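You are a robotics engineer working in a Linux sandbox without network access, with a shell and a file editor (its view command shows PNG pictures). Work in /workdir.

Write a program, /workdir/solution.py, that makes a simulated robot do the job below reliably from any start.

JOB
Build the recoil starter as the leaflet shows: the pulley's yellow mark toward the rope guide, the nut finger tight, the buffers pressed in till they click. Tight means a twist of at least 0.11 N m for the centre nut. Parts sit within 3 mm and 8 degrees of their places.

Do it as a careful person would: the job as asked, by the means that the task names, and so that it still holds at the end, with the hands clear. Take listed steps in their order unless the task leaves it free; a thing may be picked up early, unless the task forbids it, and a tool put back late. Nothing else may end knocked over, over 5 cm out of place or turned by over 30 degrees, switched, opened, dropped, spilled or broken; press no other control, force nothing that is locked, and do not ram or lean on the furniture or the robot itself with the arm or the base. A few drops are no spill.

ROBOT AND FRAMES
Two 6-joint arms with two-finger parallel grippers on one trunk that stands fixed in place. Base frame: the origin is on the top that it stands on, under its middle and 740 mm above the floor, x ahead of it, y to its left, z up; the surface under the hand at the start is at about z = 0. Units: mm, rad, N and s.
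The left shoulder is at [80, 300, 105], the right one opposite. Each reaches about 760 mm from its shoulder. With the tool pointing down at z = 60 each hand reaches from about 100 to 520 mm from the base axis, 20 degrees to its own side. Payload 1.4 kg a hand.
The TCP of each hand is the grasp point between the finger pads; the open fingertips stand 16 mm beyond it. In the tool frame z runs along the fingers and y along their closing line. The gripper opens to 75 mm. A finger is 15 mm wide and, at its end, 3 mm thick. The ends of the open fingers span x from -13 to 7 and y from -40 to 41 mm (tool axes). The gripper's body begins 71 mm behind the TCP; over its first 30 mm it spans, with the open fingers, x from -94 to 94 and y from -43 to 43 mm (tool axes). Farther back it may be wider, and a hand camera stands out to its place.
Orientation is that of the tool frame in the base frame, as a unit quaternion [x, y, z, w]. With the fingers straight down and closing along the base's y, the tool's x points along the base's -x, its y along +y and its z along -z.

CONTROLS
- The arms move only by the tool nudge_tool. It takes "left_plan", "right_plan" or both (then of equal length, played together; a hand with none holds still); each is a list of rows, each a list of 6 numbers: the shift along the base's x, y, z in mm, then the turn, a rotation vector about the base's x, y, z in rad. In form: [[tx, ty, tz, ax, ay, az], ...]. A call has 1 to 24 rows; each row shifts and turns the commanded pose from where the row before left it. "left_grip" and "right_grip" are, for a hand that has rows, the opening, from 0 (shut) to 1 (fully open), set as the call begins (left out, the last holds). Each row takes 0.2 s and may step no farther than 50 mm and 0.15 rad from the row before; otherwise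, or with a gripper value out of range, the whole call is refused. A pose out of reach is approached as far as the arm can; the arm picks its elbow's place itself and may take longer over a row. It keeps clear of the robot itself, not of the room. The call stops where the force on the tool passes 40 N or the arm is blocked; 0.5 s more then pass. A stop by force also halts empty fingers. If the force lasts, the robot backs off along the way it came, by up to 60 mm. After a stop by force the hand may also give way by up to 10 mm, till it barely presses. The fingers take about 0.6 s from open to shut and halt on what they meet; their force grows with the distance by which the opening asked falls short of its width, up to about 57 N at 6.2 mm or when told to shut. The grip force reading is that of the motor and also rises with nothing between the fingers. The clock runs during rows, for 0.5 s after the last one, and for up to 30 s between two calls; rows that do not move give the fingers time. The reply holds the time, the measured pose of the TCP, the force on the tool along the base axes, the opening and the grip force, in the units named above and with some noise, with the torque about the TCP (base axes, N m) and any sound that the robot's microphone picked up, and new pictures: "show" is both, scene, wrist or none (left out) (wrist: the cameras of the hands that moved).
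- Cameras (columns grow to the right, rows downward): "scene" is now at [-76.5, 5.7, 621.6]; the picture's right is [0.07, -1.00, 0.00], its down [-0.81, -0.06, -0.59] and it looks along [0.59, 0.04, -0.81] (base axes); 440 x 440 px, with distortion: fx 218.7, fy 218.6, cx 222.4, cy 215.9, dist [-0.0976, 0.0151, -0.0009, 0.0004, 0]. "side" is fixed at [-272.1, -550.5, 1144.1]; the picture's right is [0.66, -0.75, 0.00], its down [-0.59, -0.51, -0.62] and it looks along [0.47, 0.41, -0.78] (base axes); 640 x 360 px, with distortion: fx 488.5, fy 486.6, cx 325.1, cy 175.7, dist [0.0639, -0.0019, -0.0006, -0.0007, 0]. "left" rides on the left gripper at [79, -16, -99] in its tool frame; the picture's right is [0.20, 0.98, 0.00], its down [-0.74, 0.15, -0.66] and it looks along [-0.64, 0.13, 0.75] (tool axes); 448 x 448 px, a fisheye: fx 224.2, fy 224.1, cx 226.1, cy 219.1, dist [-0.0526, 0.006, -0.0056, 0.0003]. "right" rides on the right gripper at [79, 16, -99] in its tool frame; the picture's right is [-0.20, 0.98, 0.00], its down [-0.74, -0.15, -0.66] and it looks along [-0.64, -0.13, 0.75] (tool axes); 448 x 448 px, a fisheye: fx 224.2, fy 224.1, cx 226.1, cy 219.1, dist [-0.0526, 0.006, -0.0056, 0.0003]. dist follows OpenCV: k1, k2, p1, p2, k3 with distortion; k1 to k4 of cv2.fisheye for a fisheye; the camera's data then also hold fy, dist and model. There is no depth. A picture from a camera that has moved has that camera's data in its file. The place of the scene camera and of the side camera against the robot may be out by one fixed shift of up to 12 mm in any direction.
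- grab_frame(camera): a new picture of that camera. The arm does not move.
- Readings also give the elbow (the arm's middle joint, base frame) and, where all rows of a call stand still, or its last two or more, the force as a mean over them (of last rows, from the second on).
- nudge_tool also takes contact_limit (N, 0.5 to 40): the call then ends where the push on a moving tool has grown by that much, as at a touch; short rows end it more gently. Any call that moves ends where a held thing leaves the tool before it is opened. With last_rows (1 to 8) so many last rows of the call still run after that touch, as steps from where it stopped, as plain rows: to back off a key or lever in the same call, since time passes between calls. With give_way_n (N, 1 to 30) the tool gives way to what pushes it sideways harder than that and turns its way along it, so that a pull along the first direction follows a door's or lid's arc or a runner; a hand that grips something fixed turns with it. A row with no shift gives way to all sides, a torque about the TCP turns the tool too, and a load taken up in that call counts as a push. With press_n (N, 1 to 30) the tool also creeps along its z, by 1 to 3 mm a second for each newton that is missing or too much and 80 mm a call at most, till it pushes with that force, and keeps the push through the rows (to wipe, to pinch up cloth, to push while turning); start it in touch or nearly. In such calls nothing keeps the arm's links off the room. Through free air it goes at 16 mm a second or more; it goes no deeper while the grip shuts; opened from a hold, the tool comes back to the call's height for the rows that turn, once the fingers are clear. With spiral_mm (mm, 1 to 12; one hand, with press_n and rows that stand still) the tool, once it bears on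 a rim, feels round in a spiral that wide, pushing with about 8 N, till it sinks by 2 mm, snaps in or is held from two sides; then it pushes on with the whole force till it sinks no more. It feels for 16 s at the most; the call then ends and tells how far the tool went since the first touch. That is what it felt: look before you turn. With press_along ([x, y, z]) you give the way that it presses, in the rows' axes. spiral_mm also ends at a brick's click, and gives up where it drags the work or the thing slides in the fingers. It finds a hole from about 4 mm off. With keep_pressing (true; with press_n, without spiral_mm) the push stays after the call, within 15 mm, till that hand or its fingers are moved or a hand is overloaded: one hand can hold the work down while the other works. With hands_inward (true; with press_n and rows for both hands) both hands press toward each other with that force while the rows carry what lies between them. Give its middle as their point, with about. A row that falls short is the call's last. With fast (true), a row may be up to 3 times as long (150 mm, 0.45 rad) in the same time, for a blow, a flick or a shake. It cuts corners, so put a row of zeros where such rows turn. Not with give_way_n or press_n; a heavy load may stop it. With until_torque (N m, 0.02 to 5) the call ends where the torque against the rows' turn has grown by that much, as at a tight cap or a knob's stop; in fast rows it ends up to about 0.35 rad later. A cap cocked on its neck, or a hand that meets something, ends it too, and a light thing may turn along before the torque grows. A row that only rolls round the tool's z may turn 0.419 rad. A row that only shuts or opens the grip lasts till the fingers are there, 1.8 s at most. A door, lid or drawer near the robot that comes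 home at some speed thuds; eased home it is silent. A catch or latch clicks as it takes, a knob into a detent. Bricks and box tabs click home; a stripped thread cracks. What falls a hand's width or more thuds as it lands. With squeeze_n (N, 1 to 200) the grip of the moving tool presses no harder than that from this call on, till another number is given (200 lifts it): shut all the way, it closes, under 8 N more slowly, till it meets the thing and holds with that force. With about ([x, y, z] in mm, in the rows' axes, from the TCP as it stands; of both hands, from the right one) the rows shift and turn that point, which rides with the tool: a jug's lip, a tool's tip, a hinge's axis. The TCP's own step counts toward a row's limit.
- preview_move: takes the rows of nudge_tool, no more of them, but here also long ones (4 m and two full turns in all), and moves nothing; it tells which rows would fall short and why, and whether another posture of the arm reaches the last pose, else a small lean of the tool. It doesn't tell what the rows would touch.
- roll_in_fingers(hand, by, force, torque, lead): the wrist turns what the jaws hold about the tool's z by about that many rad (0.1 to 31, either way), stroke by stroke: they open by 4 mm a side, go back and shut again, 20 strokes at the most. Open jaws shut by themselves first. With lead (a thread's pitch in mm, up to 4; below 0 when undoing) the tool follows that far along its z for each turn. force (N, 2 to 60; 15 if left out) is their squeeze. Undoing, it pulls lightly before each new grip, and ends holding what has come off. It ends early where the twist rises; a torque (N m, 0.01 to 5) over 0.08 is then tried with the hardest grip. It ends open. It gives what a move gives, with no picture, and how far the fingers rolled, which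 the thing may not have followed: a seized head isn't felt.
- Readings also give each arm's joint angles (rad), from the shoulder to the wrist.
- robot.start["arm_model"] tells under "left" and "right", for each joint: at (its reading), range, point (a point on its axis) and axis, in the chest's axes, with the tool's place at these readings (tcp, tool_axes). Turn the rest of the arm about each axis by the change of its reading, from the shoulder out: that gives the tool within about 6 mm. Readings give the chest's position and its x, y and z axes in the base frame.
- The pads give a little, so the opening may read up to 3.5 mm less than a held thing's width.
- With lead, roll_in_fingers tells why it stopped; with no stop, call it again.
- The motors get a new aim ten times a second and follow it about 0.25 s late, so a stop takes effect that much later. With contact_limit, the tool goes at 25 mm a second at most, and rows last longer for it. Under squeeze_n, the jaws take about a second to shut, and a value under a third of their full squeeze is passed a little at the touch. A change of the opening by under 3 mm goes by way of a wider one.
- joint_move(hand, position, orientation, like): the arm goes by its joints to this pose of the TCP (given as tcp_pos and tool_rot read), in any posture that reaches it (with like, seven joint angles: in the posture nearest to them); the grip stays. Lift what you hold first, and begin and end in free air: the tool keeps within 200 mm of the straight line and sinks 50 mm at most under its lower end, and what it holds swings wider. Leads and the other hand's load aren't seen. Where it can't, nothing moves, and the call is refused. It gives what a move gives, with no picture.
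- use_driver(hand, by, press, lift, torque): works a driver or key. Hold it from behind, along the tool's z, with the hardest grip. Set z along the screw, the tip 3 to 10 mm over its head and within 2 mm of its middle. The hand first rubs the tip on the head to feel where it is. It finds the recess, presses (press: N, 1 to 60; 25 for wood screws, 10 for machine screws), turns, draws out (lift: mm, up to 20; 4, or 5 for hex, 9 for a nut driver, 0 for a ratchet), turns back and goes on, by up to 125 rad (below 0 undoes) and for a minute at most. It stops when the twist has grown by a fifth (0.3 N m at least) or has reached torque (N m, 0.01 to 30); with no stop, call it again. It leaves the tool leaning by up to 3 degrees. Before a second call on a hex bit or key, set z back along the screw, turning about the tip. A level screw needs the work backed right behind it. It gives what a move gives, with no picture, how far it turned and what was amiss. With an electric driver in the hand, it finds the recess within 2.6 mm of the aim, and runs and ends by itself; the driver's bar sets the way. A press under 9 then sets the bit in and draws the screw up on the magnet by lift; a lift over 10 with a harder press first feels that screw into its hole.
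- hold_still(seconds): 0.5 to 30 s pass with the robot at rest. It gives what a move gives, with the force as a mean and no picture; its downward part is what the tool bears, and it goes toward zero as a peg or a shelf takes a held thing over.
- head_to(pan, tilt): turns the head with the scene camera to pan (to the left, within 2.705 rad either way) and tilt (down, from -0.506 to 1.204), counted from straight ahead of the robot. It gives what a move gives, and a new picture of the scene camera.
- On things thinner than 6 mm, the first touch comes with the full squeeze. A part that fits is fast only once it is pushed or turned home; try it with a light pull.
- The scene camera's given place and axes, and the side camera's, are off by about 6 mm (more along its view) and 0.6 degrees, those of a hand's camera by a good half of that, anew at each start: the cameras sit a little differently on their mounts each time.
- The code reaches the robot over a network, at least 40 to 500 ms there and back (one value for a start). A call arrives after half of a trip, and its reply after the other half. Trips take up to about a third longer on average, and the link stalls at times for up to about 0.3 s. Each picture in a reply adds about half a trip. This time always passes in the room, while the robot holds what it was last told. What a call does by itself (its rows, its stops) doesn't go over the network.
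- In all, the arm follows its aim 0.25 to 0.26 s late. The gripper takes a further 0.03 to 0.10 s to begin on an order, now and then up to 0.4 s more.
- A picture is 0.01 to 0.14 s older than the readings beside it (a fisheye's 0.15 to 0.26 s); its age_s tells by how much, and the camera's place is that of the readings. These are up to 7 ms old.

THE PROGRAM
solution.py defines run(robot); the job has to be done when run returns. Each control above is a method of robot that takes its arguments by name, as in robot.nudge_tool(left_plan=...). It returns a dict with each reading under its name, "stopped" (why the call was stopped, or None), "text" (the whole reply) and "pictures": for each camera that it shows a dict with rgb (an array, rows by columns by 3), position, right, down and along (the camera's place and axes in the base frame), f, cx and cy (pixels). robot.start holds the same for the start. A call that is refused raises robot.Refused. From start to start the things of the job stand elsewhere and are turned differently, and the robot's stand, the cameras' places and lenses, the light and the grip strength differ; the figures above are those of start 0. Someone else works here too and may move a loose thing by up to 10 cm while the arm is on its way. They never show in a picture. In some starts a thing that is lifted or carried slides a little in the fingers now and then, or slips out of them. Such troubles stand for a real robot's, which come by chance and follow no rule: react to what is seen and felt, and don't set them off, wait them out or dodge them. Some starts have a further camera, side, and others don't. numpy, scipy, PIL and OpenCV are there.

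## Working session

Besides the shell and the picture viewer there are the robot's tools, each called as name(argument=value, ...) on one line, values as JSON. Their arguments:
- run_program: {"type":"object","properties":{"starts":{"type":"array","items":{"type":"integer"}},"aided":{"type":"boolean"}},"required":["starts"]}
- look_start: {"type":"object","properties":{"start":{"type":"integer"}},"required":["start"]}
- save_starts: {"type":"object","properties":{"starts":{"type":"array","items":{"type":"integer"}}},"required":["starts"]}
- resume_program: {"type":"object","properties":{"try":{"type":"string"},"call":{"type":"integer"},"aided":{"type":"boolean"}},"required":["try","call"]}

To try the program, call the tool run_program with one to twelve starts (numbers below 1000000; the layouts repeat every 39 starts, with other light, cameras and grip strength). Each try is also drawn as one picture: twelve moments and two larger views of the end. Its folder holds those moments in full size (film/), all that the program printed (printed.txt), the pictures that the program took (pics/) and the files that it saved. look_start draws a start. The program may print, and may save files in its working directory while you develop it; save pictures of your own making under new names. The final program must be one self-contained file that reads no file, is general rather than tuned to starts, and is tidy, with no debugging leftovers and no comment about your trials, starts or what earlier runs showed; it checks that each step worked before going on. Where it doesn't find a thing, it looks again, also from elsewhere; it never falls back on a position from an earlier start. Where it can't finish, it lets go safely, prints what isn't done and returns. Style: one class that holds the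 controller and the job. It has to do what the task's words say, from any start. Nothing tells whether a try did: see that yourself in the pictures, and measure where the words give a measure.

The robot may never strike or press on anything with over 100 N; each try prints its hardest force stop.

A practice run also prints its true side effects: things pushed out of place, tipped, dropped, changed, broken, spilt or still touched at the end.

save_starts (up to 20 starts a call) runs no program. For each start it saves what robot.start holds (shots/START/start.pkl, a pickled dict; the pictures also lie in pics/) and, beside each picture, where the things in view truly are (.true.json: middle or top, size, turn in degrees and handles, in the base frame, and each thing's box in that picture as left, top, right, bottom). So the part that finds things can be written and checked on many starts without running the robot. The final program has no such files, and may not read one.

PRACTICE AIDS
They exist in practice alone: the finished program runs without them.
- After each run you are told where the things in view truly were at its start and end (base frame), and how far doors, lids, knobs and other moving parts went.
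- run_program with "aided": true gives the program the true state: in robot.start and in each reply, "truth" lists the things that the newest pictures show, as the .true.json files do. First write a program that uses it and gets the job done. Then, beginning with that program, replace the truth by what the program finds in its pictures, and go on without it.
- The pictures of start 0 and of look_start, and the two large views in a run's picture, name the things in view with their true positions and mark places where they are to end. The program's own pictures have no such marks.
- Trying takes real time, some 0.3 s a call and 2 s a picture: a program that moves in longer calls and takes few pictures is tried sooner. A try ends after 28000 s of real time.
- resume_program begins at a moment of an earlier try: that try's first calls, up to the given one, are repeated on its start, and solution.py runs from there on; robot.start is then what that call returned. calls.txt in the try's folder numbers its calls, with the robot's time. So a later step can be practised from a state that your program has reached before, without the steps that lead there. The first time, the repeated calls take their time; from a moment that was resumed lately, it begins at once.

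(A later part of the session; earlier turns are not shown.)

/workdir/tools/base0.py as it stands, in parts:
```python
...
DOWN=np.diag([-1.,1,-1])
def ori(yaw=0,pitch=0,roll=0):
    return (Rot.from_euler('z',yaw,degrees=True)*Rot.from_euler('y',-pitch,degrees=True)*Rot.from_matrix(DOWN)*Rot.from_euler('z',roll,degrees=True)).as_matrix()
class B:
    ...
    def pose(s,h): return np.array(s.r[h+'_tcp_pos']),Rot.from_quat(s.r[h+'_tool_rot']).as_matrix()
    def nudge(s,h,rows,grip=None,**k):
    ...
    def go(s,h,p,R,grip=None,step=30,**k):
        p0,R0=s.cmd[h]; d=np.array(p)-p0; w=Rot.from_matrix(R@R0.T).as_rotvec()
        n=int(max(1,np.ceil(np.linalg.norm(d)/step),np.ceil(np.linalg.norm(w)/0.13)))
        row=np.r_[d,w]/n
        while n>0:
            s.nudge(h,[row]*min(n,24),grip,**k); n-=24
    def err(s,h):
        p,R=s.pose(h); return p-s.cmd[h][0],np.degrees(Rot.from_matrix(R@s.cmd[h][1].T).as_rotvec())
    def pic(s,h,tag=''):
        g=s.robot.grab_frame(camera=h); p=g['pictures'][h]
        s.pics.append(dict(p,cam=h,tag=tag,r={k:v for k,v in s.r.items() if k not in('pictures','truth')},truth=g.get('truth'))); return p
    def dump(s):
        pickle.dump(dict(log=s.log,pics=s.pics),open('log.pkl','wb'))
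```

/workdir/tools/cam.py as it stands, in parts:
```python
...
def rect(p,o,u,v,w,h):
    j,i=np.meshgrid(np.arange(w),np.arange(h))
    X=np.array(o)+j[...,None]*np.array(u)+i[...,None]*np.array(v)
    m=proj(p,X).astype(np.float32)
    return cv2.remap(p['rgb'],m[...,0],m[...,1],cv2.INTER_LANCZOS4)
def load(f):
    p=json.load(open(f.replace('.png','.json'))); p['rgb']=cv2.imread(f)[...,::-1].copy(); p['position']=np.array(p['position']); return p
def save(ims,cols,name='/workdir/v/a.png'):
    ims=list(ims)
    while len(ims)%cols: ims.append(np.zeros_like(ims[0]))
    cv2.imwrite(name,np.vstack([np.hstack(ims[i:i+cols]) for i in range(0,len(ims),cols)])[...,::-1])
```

```bash
cd /workdir; head -36 runs/005_start0/printed.txt; python3 - <<'E'
import pickle
L=pickle.load(open('/workdir/runs/005_start0/log.pkl','rb'))
for h,c,r in L['log'][64:68]:
    print(c[0],r[h+'_tcp_pos'],r[h+'_joint angles'],r['stopped'],[ (k,v) for k,v in r.items() if not k.startswith(('left','right','chest','text','truth'))]); print([l for l in r['text'].split('\n') if not l.startswith(('left','right','chest'))])
E
```

```text
zero [ 0.1 -0.1  0. ] [0. 0. 0.] [-0.3, 0.2, -0.1] 0.8
zero [ 0.1 -0.1  0. ] [0. 0. 0.] [-0.1, 0.9, 0.1] 1.7
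zero [ 0.1 -0.1  0. ] [0. 0. 0.] [0.6, 0.0, 0.1] 2.6
zero [ 0.1 -0.1  0. ] [0. 0. 0.] [0.0, 0.3, 0.7] 3.5
2 1 [398.8 297.1 121.6] [-0.4 -0.2 -1. ] [0. 0. 0.] [0.1, 0.1, -0.5]
2 1 [398.8 296.9 123.4] [-0.4 -0.4 -1.2] [ 0.    0.11 -0.  ] [-1.1, 0.5, -0.5]
2 1 [398.7 296.8 125.3] [-0.5 -0.5 -1.3] [ 0.    0.11 -0.  ] [-0.9, 0.6, -0.6]
2 1 [398.7 297.2 127.8] [-0.5 -0.1 -0.8] [ 0.    0.11 -0.  ] [-4.3, 1.3, -1.8]
2 1 [398.8 296.9 129.5] [-0.4 -0.4 -1.1] [0. 0. 0.] [-0.8, -0.1, -1.3]
2 1 [398.6 297.  132.2] [-0.6 -0.3 -0.4] [0. 0. 0.] [-0.4, 0.1, -0.5]
2 1 [398.5 296.8 133.2] [-0.7 -0.5 -1.4] [0. 0. 0.] [-0.3, 0.8, -0.3]
2 1 [399.1 297.6 136.7] [-0.1  0.3  0.1] [ 0.   -0.23  0.  ] [2.7, -0.9, 1.6]
2 1 [398.7 297.2 139. ] [-0.5 -0.1  0.4] [ 0.   -0.23  0.  ] [-0.9, -0.4, -0.8]
2 1 [398.9 297.1 140.1] [-0.3 -0.2 -0.5] [ 0.   -0.23  0.  ] [-0.6, 0.1, -0.3]
2 -1 [398.9 297.1 139.2] [-0.3 -0.2  0.6] [ 0.   -0.34  0.  ] [0.2, -0.5, 0.0]
2 -1 [399.3 297.5 137.6] [0.1 0.2 1. ] [ 0.   -0.34  0.  ] [-1.1, 0.3, 0.5]
2 -1 [399.5 296.9 136.3] [ 0.3 -0.4  1.7] [ 0.   -0.34  0.  ] [0.1, -0.1, -0.2]
2 -1 [399.6 297.  133.9] [ 0.4 -0.3  1.3] [-0.   -0.23 -0.11] [-0.2, -0.2, 0.2]
2 -1 [399.4 296.7 131.3] [ 0.2 -0.6  0.7] [-0.   -0.11 -0.11] [1.0, 0.6, -0.7]
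2 -1 [399.4 296.9 129. ] [ 0.2 -0.4  0.4] [-0.   -0.11 -0.11] [-0.1, 0.1, 0.4]
2 -1 [399.5 296.9 127.6] [ 0.3 -0.4  1. ] [-0.   -0.23 -0.11] [-0.5, 0.1, 0.2]
2 -1 [399.5 297.1 125.7] [ 0.3 -0.2  1.1] [-0.   -0.11 -0.11] [0.9, 0.0, 0.5]
2 -1 [399.2 296.8 123. ] [ 0.  -0.5  0.4] [-0.   -0.   -0.11] [0.3, 0.2, -0.6]
2 -1 [399.8 296.9 121. ] [ 0.6 -0.4  0.4] [-0.   -0.11 -0.11] [1.5, 0.0, 0.4]
0 1 [400.9 296.9 120.8] [-0.3 -0.4  0.2] [-0.   -0.11 -0.11] [-0.3, -0.7, 0.0]
0 1 [402.6 297.2 121. ] [-0.6 -0.1  0.4] [ 0.   -0.11  0.  ] [-4.0, 0.4, -2.6]
0 1 [404.5 297.  120.4] [-0.7 -0.3 -0.2] [ 0.   -0.23  0.  ] [-0.8, -0.4, 0.0]
0 1 [406.4 296.9 121.2] [-0.8 -0.4  0.6] [ 0.   -0.34  0.  ] [-0.9, -0.4, -0.2]
0 1 [408.1 297.1 120.8] [-1.1 -0.2  0.2] [ 0.   -0.23  0.  ] [-1.0, 0.3, 0.0]
0 1 [411.3 297.1 121. ] [ 0.1 -0.2  0.4] [ 0.   -0.23  0.  ] [-2.3, 0.4, -0.9]
0 1 [412.8 296.9 121.5] [-0.4 -0.4  0.9] [ 0.   -0.23  0.  ] [-4.0, 0.9, -0.9]
0 1 [414.7 296.9 121.2] [-0.5 -0.4  0.6] [ 0.   -0.23  0.  ] [-0.7, 0.5, 0.0]
0 1 [416.6 297.1 121. ] [-0.6 -0.2  0.4] [ 0.   -0.23  0.  ] [-1.4, 0.1, -0.6]
0 1 [418.6 296.5 121.2] [-0.6 -0.8  0.6] [-0.   -0.23 -0.11] [-1.9, 0.1, -0.2]
0 -1 [418.3 297.  120. ] [ 1.1 -0.3 -0.6] [-0.   -0.   -0.11] [0.4, 0.4, 0.1]
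0 -1 [416.4 296.7 118.2] [ 1.2 -0.6 -2.4] [-0.    0.34 -0.12] [0.8, -1.1, 0.2]
[450. 200. 290.] [449.9, 202.5, 288.8] [0.284, 0.337, 0.0, 0.799, 1.417, 1.728, 0.236] None [('stopped', None), ('time_s', 59.7), ('head pan, tilt', [0.068, 0.941]), ('pictures', {})]
['time_s: 59.7', 'head pan, tilt: [0.068, 0.941]']
[670. 135. 250.] [504.1, 186.5, 265.5] [0.288, 0.688, 0.0, 0.325, 1.553, 1.735, 0.236] None [('stopped', None), ('time_s', 61.0), ('head pan, tilt', [0.068, 0.941]), ('pictures', {})]
['time_s: 61.0', 'head pan, tilt: [0.068, 0.941]']
[640. 135. 200.] [475.3, 184.3, 228.7] [0.316, 0.255, 0.0, 1.208, 1.047, 1.751, 0.253] None [('stopped', None), ('time_s', 62.4), ('head pan, tilt', [0.068, 0.941]), ('pictures', {})]
['time_s: 62.4', 'head pan, tilt: [0.068, 0.941]']
[350. 300. 200.] [186.5, 349.3, 227.4] [-0.489, -0.62, 0.0, 1.826, 1.52, 1.365, -0.433] None [('stopped', None), ('time_s', 65.8), ('head pan, tilt', [0.068, 0.941]), ('pictures', {})]
['time_s: 65.8', 'head pan, tilt: [0.068, 0.941]']
```

```bash
cd /workdir; python3 - <<'E'
import sys; sys.path.insert(0,'/workdir/tools')
from cam import *
L=pickle.load(open('/workdir/runs/005_start0/log.pkl','rb'))
ims=[]
for p in L['pics']:
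    s=0.7
    ims.append(rect(p,[705,260,265],[0,-s,0],[-0.515*s,0,-0.857*s],640,300))
save(ims,2)
s=pickle.load(open('shots/0/start.pkl','rb'))
for h in ('left','right'):
  for i in (0,1,3):
    m=pickle.load(open(f'shots/{i}/start.pkl','rb'))['arm_model'][h]
    P=np.array(m['point']);A=np.array(m['axis']);T=np.array(m['tool_axes']);t=np.array(m['tcp']);q=m['at']
    u=P[3]-P[1];f=P[4]-P[3]
    print(np.linalg.norm(u),np.arctan2(np.hypot(*u[:2]),u[2])-q[1],np.linalg.norm(f),np.arctan2(np.hypot(*f[:2]),f[2])-q[1]-q[3],(P[4:]-t)@T.T,q[1]+q[3]+q[4]-np.pi,T[2])
E
```

```text
264.01475337563994 0.00015265369697348152 252.20541231305882 -0.24008990397997154 [[-4.4032560e+01 -1.9540000e-01 -2.4020106e+02]
 [-8.3512110e+01 -2.5340000e-01 -1.6621572e+02]
 [-4.4074140e+01  6.5100000e-02 -1.3099317e+02]] 0.013087346410206813 [-0.0132 -0.0033 -0.9999]
264.0647837179354 -0.00014757035860202272 252.29100261404486 -0.2400408170760564 [[-4.4040630e+01 -3.4940000e-01 -2.4032135e+02]
 [-8.3456720e+01 -2.6815000e-01 -1.6630676e+02]
 [-4.3950430e+01  1.2270000e-02 -1.3097919e+02]] 0.025657346410207005 [-0.0257 -0.0042 -0.9997]
264.07059662143376 -8.633819284415908e-05 252.2405399613631 -0.24003914221211575 [[-4.3293180e+01  3.5086000e-01 -2.4032081e+02]
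 [-6.4705740e+01  3.3554600e+01 -1.6636344e+02]
 [-4.3998180e+01 -6.9700000e-02 -1.3101968e+02]] 0.008547346410206824 [-0.0138 -0.0017 -0.9999]
264.0388797128181 -0.00011624396049203511 252.27609874896987 -0.2401423014405597 [[-4.4047380e+01  4.0099000e-01 -2.4034213e+02]
 [-8.3471940e+01  3.1081000e-01 -1.6637763e+02]
 [-4.3978110e+01  8.6450000e-02 -1.3105943e+02]] 0.03770734641020734 [-0.0378  0.0038 -0.9993]
264.03692923528706 -0.0001647074192766551 252.24813180675886 -0.24001268037684187 [[-4.4036470e+01  3.2653000e-01 -2.4023721e+02]
 [-8.3524080e+01  3.0404000e-01 -1.6626129e+02]
 [-4.4032620e+01 -7.1140000e-02 -1.3097981e+02]] 0.03210734641020707 [-0.032   0.0036 -0.9995]
264.0376677673093 3.8433440404550545e-05 252.25929120648857 -0.24021228121339266 [[-4.3984310e+01  3.8876000e-01 -2.4030135e+02]
 [-8.3461000e+01 -2.8014000e-01 -1.6631895e+02]
 [-4.3951000e+01  3.3580000e-02 -1.3102485e+02]] 0.03716734641020736 [-0.0372  0.0042 -0.9993]
```

View /workdir/v/a.png

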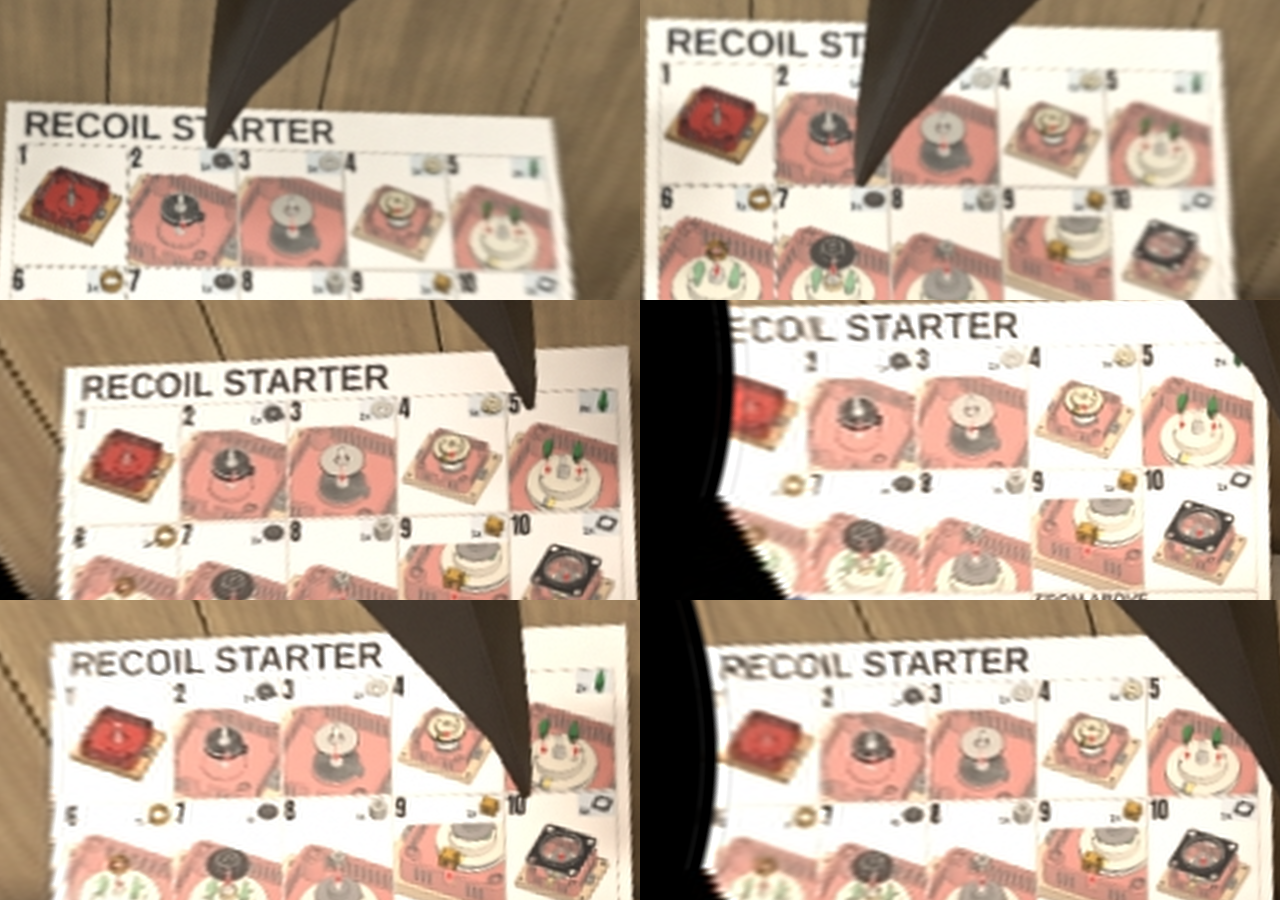

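```bash
cd /workdir; cat >> tools/base0.py <<'E'
def rx(a): c,s=np.cos(a),np.sin(a); return np.array([[1,0,0],[0,c,-s],[0,s,c]])
def ry(a): c,s=np.cos(a),np.sin(a); return np.array([[c,0,s],[0,1,0],[-s,0,c]])
def rz(a): c,s=np.cos(a),np.sin(a); return np.array([[c,-s,0],[s,c,0],[0,0,1]])
LIM=np.array([[-2.58,2.58],[-1.536,2.059],[0.035,3.054],[-1.536,1.536],[0.035,3.107],[-2.059,2.059]])
def fk(h,q):
    s=1 if h=='left' else -1
    A=rz(-s*q[0]); a=q[1]+q[2]-0.2401
    w=np.array([60,300*s,105])+A@[20+264.03*np.sin(q[1])+252.25*np.sin(a),0,264.03*np.cos(q[1])+252.25*np.cos(a)]
    Bm=A@ry(q[1]+q[2]+q[3]-np.pi)
    R=Bm@rx(s*(q[4]-np.pi/2))@rz(s*q[5])@DOWN
    return w+Bm@[0,0,-74]+R@[44,0,166.3],R
def ik(h,p,R):
    s=1 if h=='left' else -1
    w=np.array(p)-R@[44,0,166.3]-[60,300*s,105]
    yaw=np.arctan2(w[1],w[0])
    ph,b,c=Rot.from_matrix(rz(-yaw)@R@DOWN).as_euler('YXZ')
    v=rz(-yaw)@w-ry(ph)@[0,0,-74]-[20,0,0]; d=np.hypot(v[0],v[2])
    ce=(d*d-264.03**2-252.25**2)/(2*264.03*252.25)
    if abs(ce)>0.995: return None,-1
    e=np.arccos(ce); q1=np.arctan2(v[0],v[2])-np.arctan2(252.25*np.sin(e),264.03+252.25*ce)
    q=np.array([-s*yaw,q1,e+0.2401,ph+np.pi-q1-e-0.2401,np.pi/2+s*b,s*c])
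    return q,min((q-LIM[:,0]).min(),(LIM[:,1]-q).min())
E
cat > /tmp/plan.py <<'E'
def plan():
    out=[]
    T={'left':[('pulley',407,304,26,42),('retainer',290,344,11,24),('disc',292,203,20,30),('cassette',176,130,11,28),('guide',432,173,18,10),('housing',335,45,45,20),('pawl',208,5,8,12),('pawl',173,-7,8,12)],
       'right':[('nut',380,-323,12,8),('baffle',439,-154,15,30),('board',249,-227,24,30),('buf',359,-116,19,10),('housing',335,45,45,20),('pawl',173,-7,8,12),('bush',490,20,21,10),('buf',433,-21,21,10)]}
    for h in T:
        s=1 if h=='left' else -1
        for k,(n,x,y,z,r) in enumerate(T[h]):
            az=np.degrees(np.arctan2(y-300*s,x-60))
            V=[(-100,-15),(-60,22),(0,-25),(0,25),(60,22),(100,-15)]
            if n=='housing': V=[(-110,0),(-80,-25),(-60,20),(-30,0),(0,-30),(0,25),(30,0),(60,20),(80,-25),(110,0)]
            for dy,pt in V[::(1 if k%2 else -1)]:
                for dp in (0,5,10,15,20,25,30,35,40):
                    R=ori(az+dy,pt+dp); f=np.array([np.cos(np.radians(az+dy)),np.sin(np.radians(az+dy)),0])
                    p=np.array([x,y,z+34.])+f*(r+ (38 if pt>0 else 5))
                    if max(abs(p[0]-335),abs(p[1]-45))<135: p[2]=max(p[2],78 if n=='housing' else 70)
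                    p[2]=max(p[2],56)
                    m=min(ik(h,p,R)[1],ik(h,np.r_[p[:2],95],R)[1])
                    if m>0.05: out.append((h,n,p,R)); break
    return out
E
cat tools/base0.py /tmp/plan.py > solution.py; cat >> solution.py <<'E'
def run(robot):
    b=B(robot)
    b.go('right',[300,-380,150],ori(-20,10))
    last='left'
    for h,n,p,R in plan():
        if h!=last:
            b.go(last,np.r_[b.cmd[last][0][:2],100],b.cmd[last][1]); b.go(last,[300,380,150],ori(20,10)); last=h
        c=b.cmd[h]
        if c[0][2]<95: b.go(h,np.r_[c[0][:2],95],c[1])
        q0=ik(h,*b.cmd[h])[0]; q1=ik(h,np.r_[p[:2],95],R)[0]
        N=int(np.ceil(np.abs(q1-q0).sum()/0.16))+1
        P=[fk(h,q0+(q1-q0)*t) for t in np.linspace(0,1,N+1)]
        rows=[]
        for a,c in zip(P,P[1:]):
            a[0][2]=max(a[0][2],92);c[0][2]=max(c[0][2],92)
            r=np.r_[c[0]-a[0],Rot.from_matrix(c[1]@a[1].T).as_rotvec()]
            k=int(np.ceil(max(np.linalg.norm(r[:3])/48,np.linalg.norm(r[3:])/0.148,1e-3))); rows+=[r/k]*k
        for i in range(0,len(rows),24): b.nudge(h,rows[i:i+24])
        b.go(h,p,R); b.nudge(h,[np.zeros(6)])
        e=b.err(h); print(h,n,*e)
        if np.linalg.norm(e[0])>8: b.cmd[h]=b.pose(h)
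        b.pic(h,n)
    b.go(h,np.r_[b.cmd[h][0][:2],100],b.cmd[h][1]); b.go(h,[350,-330,120],ori(0,0))
    for g in (1,0.6,0.3,0.15,0):
        for h in ('left','right'):
            b.nudge(h,[np.zeros(6)]*3,g); b.pic(h,'grip'); print(g,b.r[h+'_finger_gap'],b.r[h+'_grip_force'])
    b.dump()
E
python3 - <<'E'
exec(open('/workdir/solution.py').read())
L=pickle.load(open('/workdir/runs/005_start0/log.pkl','rb'))
for h,c,r in L['log'][62:]:
    q=np.delete(r[h+'_joint angles'],2); p,R=fk(h,q)
    print(p-r[h+'_tcp_pos'],np.degrees((Rot.from_matrix(R)*Rot.from_quat(r[h+'_tool_rot']).inv()).as_rotvec()),np.abs(ik(h,p,R)[0]-q).max() if ik(h,p,R)[0] is not None else None)
print(len(plan()))
E
```

```text
[0.26 0.44 0.33] [ 0.01 -0.15  0.12] 1.3322676295501878e-15
[ 0.28  0.2  -0.31] [ 0.01 -0.03  0.12] 4.440892098500626e-16
[ 0.29  0.14 -0.26] [0.   0.04 0.11] 4.440892098500626e-16
[ 0.25 -0.37 -0.35] [0.06 0.04 0.07] None
[ 0.08 -0.15 -0.73] [0.03 0.02 0.02] 2.220446049250313e-16
[-0.14 -0.09 -0.27] [0.03 0.07 0.01] 2.220446049250313e-16
[-0.17  0.19 -0.2 ] [-0.    0.02  0.04] 2.220446049250313e-16
[0.12 0.13 0.09] [-0.02 -0.08 -0.03] 1.3322676295501878e-15
[-0.22  0.27  0.11] [-0.05  0.07  0.06] 5.551115123125783e-16
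[ 0.06  0.29 -0.4 ] [0.01 0.1  0.1 ] 1.1102230246251565e-16
[ 0.13 -0.07  0.47] [ 0.   -0.05  0.07] 4.440892098500626e-16
[ 0.05  0.08 -0.51] [0.   0.04 0.02] 2.220446049250313e-16
101
```

run_program(starts=[0], aided=true)

```text
start 0: the program ran to its end; ended at 670 s after 526 calls; force stops 0; side effects: none; picture: runs/006_start0/film.png
truly, at the start (base frame, mm): spring cassette middle [176.0, 130.0, 6.0], turned -106.0 degrees; spring cover disc middle [292.0, 203.0, 19.0], turned -60.0 degrees; rope pulley middle [407.0, 304.0, 13.0], turned 180.0 degrees; pawl middle [208.0, 5.0, 4.0], turned -99.0 degrees; pawl middle [173.0, -7.0, 4.0], turned 96.0 degrees; friction bush middle [490.0, 20.0, 5.0], turned 124.0 degrees; pawl retainer middle [290.0, 344.0, 6.0], turned 61.0 degrees; rope guide middle [432.0, 173.0, 9.0], turned -143.0 degrees; air baffle middle [439.0, -154.0, 8.0], turned -81.0 degrees; centre nut middle [380.0, -323.0, 6.0], turned -130.0 degrees; corner buffer middle [443.0, 36.0, 11.0], turned 110.0 degrees; corner buffer middle [359.0, -116.0, 9.0], turned -29.0 degrees; corner buffer middle [508.0, 82.0, 11.0], turned 66.0 degrees; corner buffer middle [433.0, -21.0, 11.0], turned 104.0 degrees; shim board middle [292.0, 203.0, 9.0], turned -60.0 degrees; starter parts board middle [249.0, -227.0, 12.0], turned -95.0 degrees
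truly, at the end (base frame, mm): spring cassette middle [176.0, 130.0, 6.0], turned -106.0 degrees; spring cover disc middle [292.0, 203.0, 19.0], turned -60.0 degrees; rope pulley middle [491.0, 278.0, 13.0], turned -179.0 degrees; pawl middle [208.0, 5.0, 4.0], turned -99.0 degrees; pawl middle [173.0, -7.0, 4.0], turned 96.0 degrees; friction bush middle [490.0, 20.0, 5.0], turned 124.0 degrees; pawl retainer middle [290.0, 344.0, 6.0], turned 61.0 degrees; rope guide middle [432.0, 173.0, 9.0], turned -143.0 degrees; air baffle middle [439.0, -154.0, 8.0], turned -81.0 degrees; centre nut middle [380.0, -323.0, 6.0], turned -130.0 degrees; corner buffer middle [443.0, 36.0, 11.0], turned 110.0 degrees; corner buffer middle [359.0, -116.0, 9.0], turned -29.0 degrees; corner buffer middle [508.0, 82.0, 11.0], turned 66.0 degrees; corner buffer middle [433.0, -21.0, 11.0], turned 104.0 degrees; cylinder barrel middle [255.0, -428.0, 30.0], turned -90.0 degrees; starter parts board middle [249.0, -227.0, 12.0], turned -95.0 degrees
-0.14 -0.28  0.15]
right baffle [ 0.78 -0.65  1.2 ] [ 0.21 -0.27 -0.14]
right baffle [ 0.6  -0.27  3.3 ] [ 0.48 -0.31 -0.12]
right baffle [ 0.44 -0.58 -2.2 ] [-0.38  0.27 -0.33]
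right baffle [0.85 0.46 3.2 ] [ 0.24 -0.23 -0.12]
right baffle [ 2.54 -0.88  2.1 ] [-0.1 -0.2 -0.2]
right baffle [ 1.56 -0.28  2.5 ] [ 0.11 -0.11 -0.12]
right board [ 1.49 -0.36  0.9 ] [-0.02 -0.3   0.04]
right board [ 0.8  -0.78  1.9 ] [-0.19 -0.34  0.05]
right board [0.77 0.7  2.2 ] [0.13 0.12 0.04]
right board [0.65 0.19 0.8 ] [ 0.   -0.04  0.03]
right board [-0.33  1.08  1.  ] [ 0.41 -0.26  0.3 ]
right board [ 0.35 -0.96  1.8 ] [-0.14 -0.03  0.17]
right buf [ 0.28 -1.25  1.1 ] [-0.01 -0.12 -0.09]
right buf [ 0.77 -0.58  2.2 ] [ 0.22 -0.07 -0.12]
right buf [ 0.93 -1.86  0.7 ] [ 0.01 -0.12 -0.25]
right buf [0.02 0.24 2.3 ] [ 0.22 -0.27 -0.08]
right buf [-0.15 -1.38  0.8 ] [ 0.02 -0.25 -0.33]
right buf [-0.44  0.68  0.4 ] [ 0.15  0.18 -0.09]
right housing [ 24.   -59.26  23.4 ] [-9.56 -4.37 -6.84]
right housing [ -3.95 -60.44  20.  ] [-11.47  -5.52  -4.12]
STOP stopped in row 7 (right hand): the arm was blocked (hand on something outside); the commanded pose is now the measured one
right housing [ -9.5  -89.99   0.9 ] [-21.2  -10.23  -0.47]
right housing [-35.42 -26.92  18.9 ] [-5.53  6.25 -1.22]
right housing [ 34.35  31.55 -21.5 ] [ 1.86 -8.47  0.24]
right housing [ 1.42 -0.85 -4.9 ] [-0.28 -0.46  0.15]
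right housing [ 0.83 -0.24 -1.9 ] [-0.12 -0.19  0.19]
right housing [ 0.85  0.63 -2.7 ] [-0.71  0.32  0.16]
right housing [ 0.84 -0.45 -1.9 ] [-0.72  0.1   0.26]
right housing [ 1.46 -1.57 -2.3 ] [-1.21  0.42  0.4 ]
right pawl [ 2.84 -0.02  1.7 ] [-0.27 -0.13 -0.02]
right pawl [ 1.9  -0.64  0.3 ] [ 0.08 -0.19 -0.25]
right pawl [ 2.28 -0.56  2.6 ] [ 0.51 -0.62 -0.18]
right pawl [1.11 0.15 2.2 ] [ 0.46 -0.3  -0.15]
right pawl [ 1.81 -1.01  2.2 ] [ 0.45 -0.2  -0.35]
right pawl [ 1.28 -1.17  1.7 ] [ 0.79  0.15 -0.04]
right bush [ 1.26 -0.78 -1.7 ] [ 0.2  -0.44 -0.13]
right bush [-0.41 -2.06 -5.2 ] [-0.43  0.05 -0.11]
right bush [ 1.93 -1.18 -2.  ] [-0.34 -0.03 -0.22]
right buf [ 1.54 -0.41 -2.  ] [-0.68  0.24  0.31]
right buf [ 1.48 -0.69 -2.8 ] [-0.17  0.01 -0.11]
right buf [ 1.89 -1.58 -3.1 ] [-0.23 -0.31 -0.41]
right buf [ 1.96 -1.65 -1.7 ] [ 0.04 -0.42 -0.27]
right buf [ 2.08 -1.86 -3.3 ] [ 0.06 -0.28 -0.24]
right buf [ 1.63 -1.37 -0.4 ] [ 0.39  0.26 -0.19]
1 75.1 0.1
1 75.1 0.1
0.6 44.9 0.1
0.6 45.0 0.0
0.3 22.9 0.0
0.3 22.7 0.2
0.15 10.9 0.0
0.15 11.0 0.2
0 0.0 43.8
0 0.0 43.9
```

```bash
cd /workdir; grep -n -B1 -A1 -E "STOP|[ -][0-9][0-9]\.[0-9]" runs/006_start0/printed.txt | head -30; cp runs/006_start0/log.pkl survey0.pkl; ls -la survey0.pkl; python3 - <<'E'
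import sys; sys.path.insert(0,'/workdir/tools')
from cam import *
L=pickle.load(open('/workdir/survey0.pkl','rb'))
P=L['pics']
import os; os.makedirs('data',exist_ok=True)
pickle.dump(P[:55],open('data/s0a.pkl','wb')); pickle.dump(P[55:],open('data/s0b.pkl','wb')); pickle.dump(L['log'],open('data/s0log.pkl','wb'))
ims=[]
for i,p in enumerate(P):
    if p['tag']=='housing':
        im=p['rgb'][:330].copy(); cv2.putText(im,str(i),(5,20),0,0.7,(255,255,0),2); ims.append(im)
save(ims[:16],4)
E
rm survey0.pkl
```

```text
76-right buf [-0.44  0.68  0.4 ] [ 0.15  0.18 -0.09]
77:right housing [ 24.   -59.26  23.4 ] [-9.56 -4.37 -6.84]
78:right housing [ -3.95 -60.44  20.  ] [-11.47  -5.52  -4.12]
79:STOP stopped in row 7 (right hand): the arm was blocked (hand on something outside); the commanded pose is now the measured one
80:right housing [ -9.5  -89.99   0.9 ] [-21.2  -10.23  -0.47]
81:right housing [-35.42 -26.92  18.9 ] [-5.53  6.25 -1.22]
82:right housing [ 34.35  31.55 -21.5 ] [ 1.86 -8.47  0.24]
83-right housing [ 1.42 -0.85 -4.9 ] [-0.28 -0.46  0.15]
--
102-right buf [ 1.63 -1.37 -0.4 ] [ 0.39  0.26 -0.19]
103:1 75.1 0.1
104:1 75.1 0.1
105:0.6 44.9 0.1
106:0.6 45.0 0.0
107:0.3 22.9 0.0
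108:0.3 22.7 0.2
109:0.15 10.9 0.0
110:0.15 11.0 0.2
111:0 0.0 43.8
112:0 0.0 43.9
-rw-r--r-- 1 agent agent 69023595 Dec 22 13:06 survey0.pkl
```

View /workdir/v/a.png

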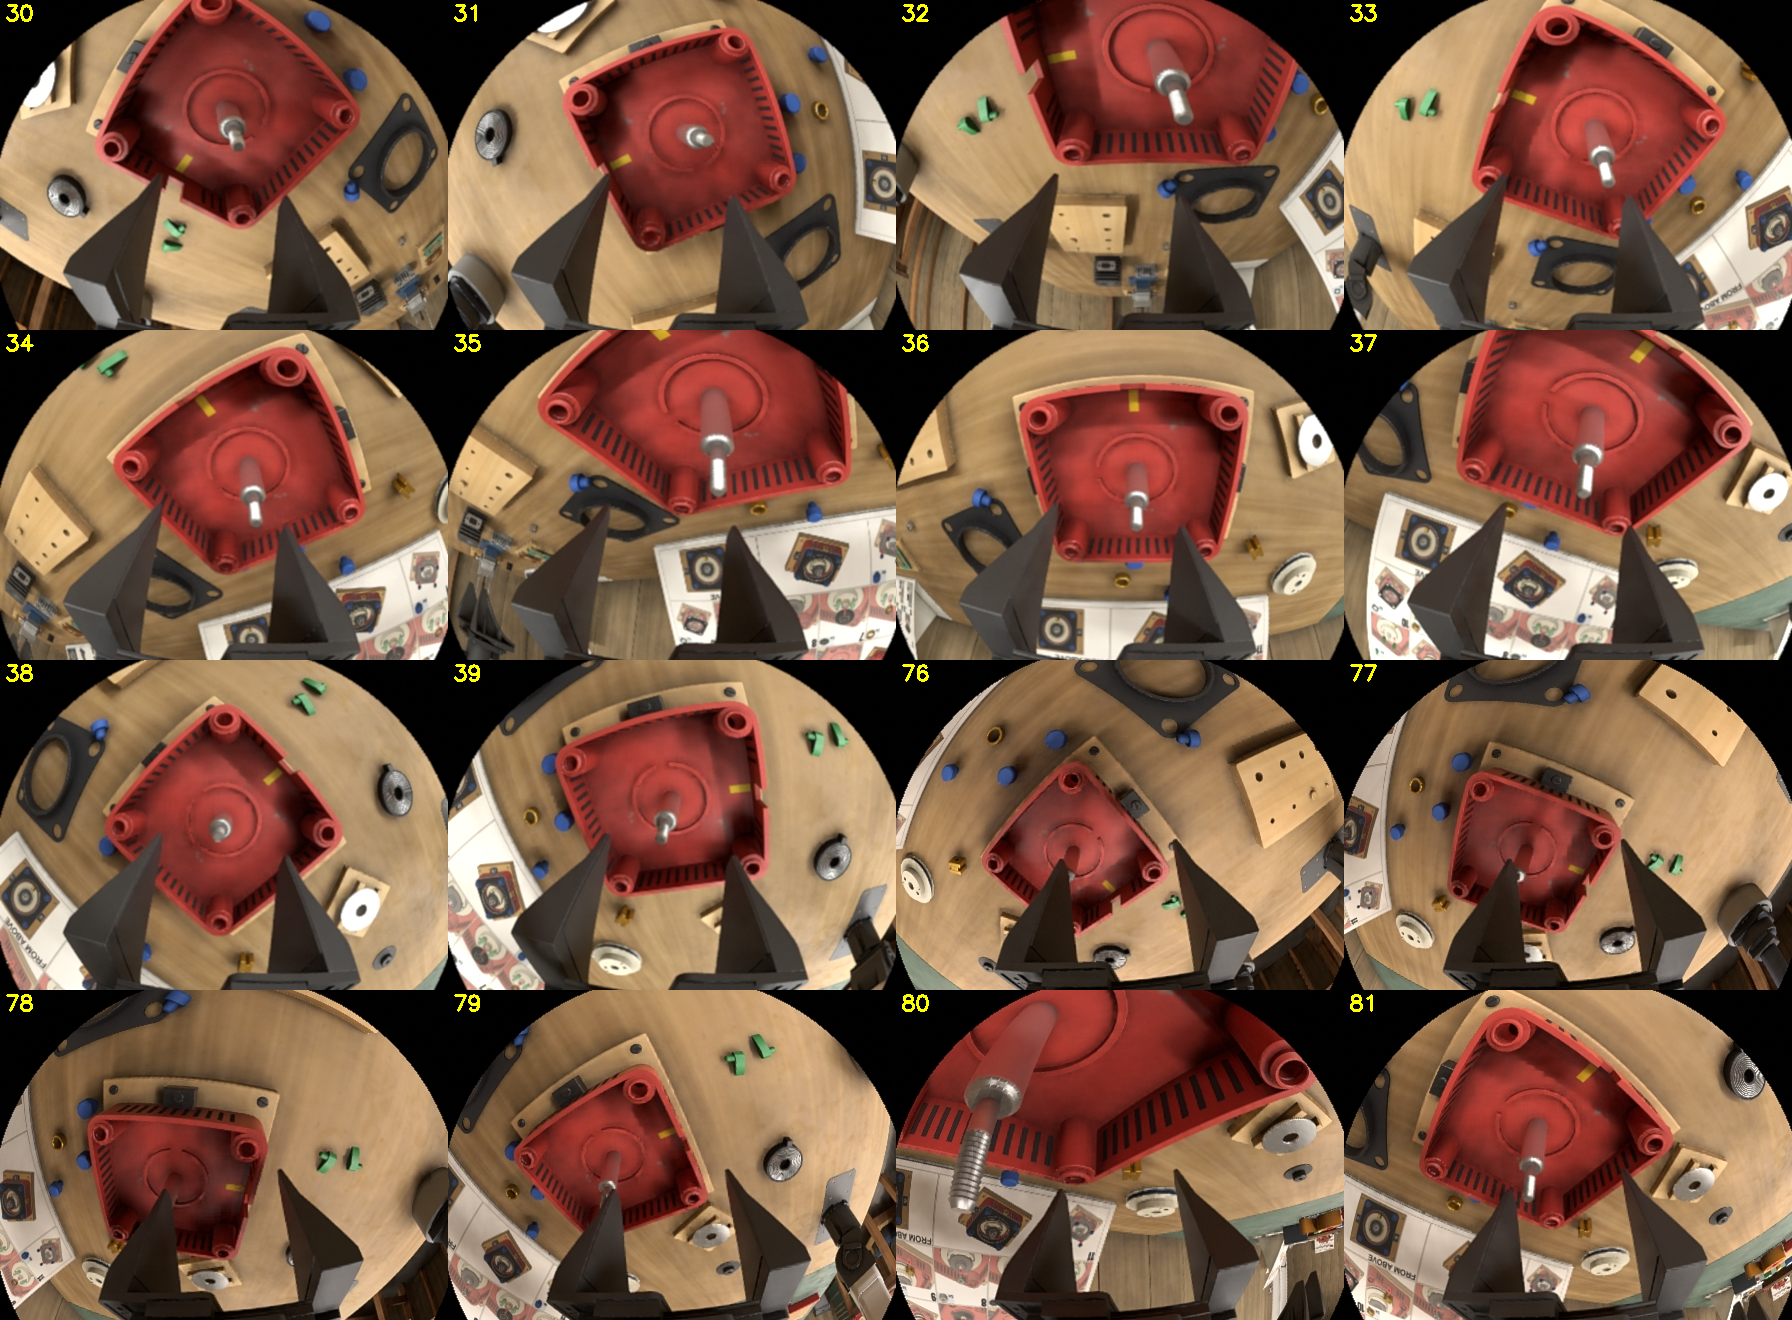

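```bash
cd /workdir; cat >> tools/cam.py <<'E'
def crop(p,X,half,n=200,up=(0,0,1)):
    X=np.array(X,float); d=X-p['position']; d/=np.linalg.norm(d)
    u=np.cross(d,up); 
    if np.linalg.norm(u)<0.15: u=np.array(p['right'])-d*(d@p['right'])
    u/=np.linalg.norm(u); v=np.cross(d,u); s=2*half/n
    return rect(p,X-half*u-half*v,u*s,v*s,n,n)
def lab(im,t):
    im=np.ascontiguousarray(im); cv2.putText(im,str(t),(3,14),0,0.5,(255,255,0),1); return im
def survey(): return pickle.load(open('/workdir/data/s0a.pkl','rb'))+pickle.load(open('/workdir/data/s0b.pkl','rb'))
E
python3 - <<'E'
import sys; sys.path.insert(0,'/workdir/tools')
from cam import *
P=survey()
T={'guide':([432,173,9],24),'nut':([380,-323,6],20),'bush':([490,20,5],22),'buf':([359,-116,9],24),'pawl':([173,-7,4],24),'retainer':([290,344,6],36),'cassette':([176,130,6],42),'pulley':([407,304,13],56),'disc':([292,203,15],56),'baffle':([439,-154,8],100)}
ims=[]
for i,p in enumerate(P):
    if p['tag'] in('guide','nut','bush','buf','pawl'):
        X,hf=T[p['tag']]
        if 40<=i<46: X=[208,5,4]
        if i>94: X=[433,-21,11]
        ims.append(lab(crop(p,X,hf,200),i))
save(ims,9)
ims=[]
for i,p in enumerate(P):
    if p['tag'] in('retainer','cassette','pulley','disc','baffle'):
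        X,hf=T[p['tag']]
        ims.append(lab(crop(p,X,hf,290),i))
save(ims,6,'v/b.png')
E
```

```text
(no output)
```

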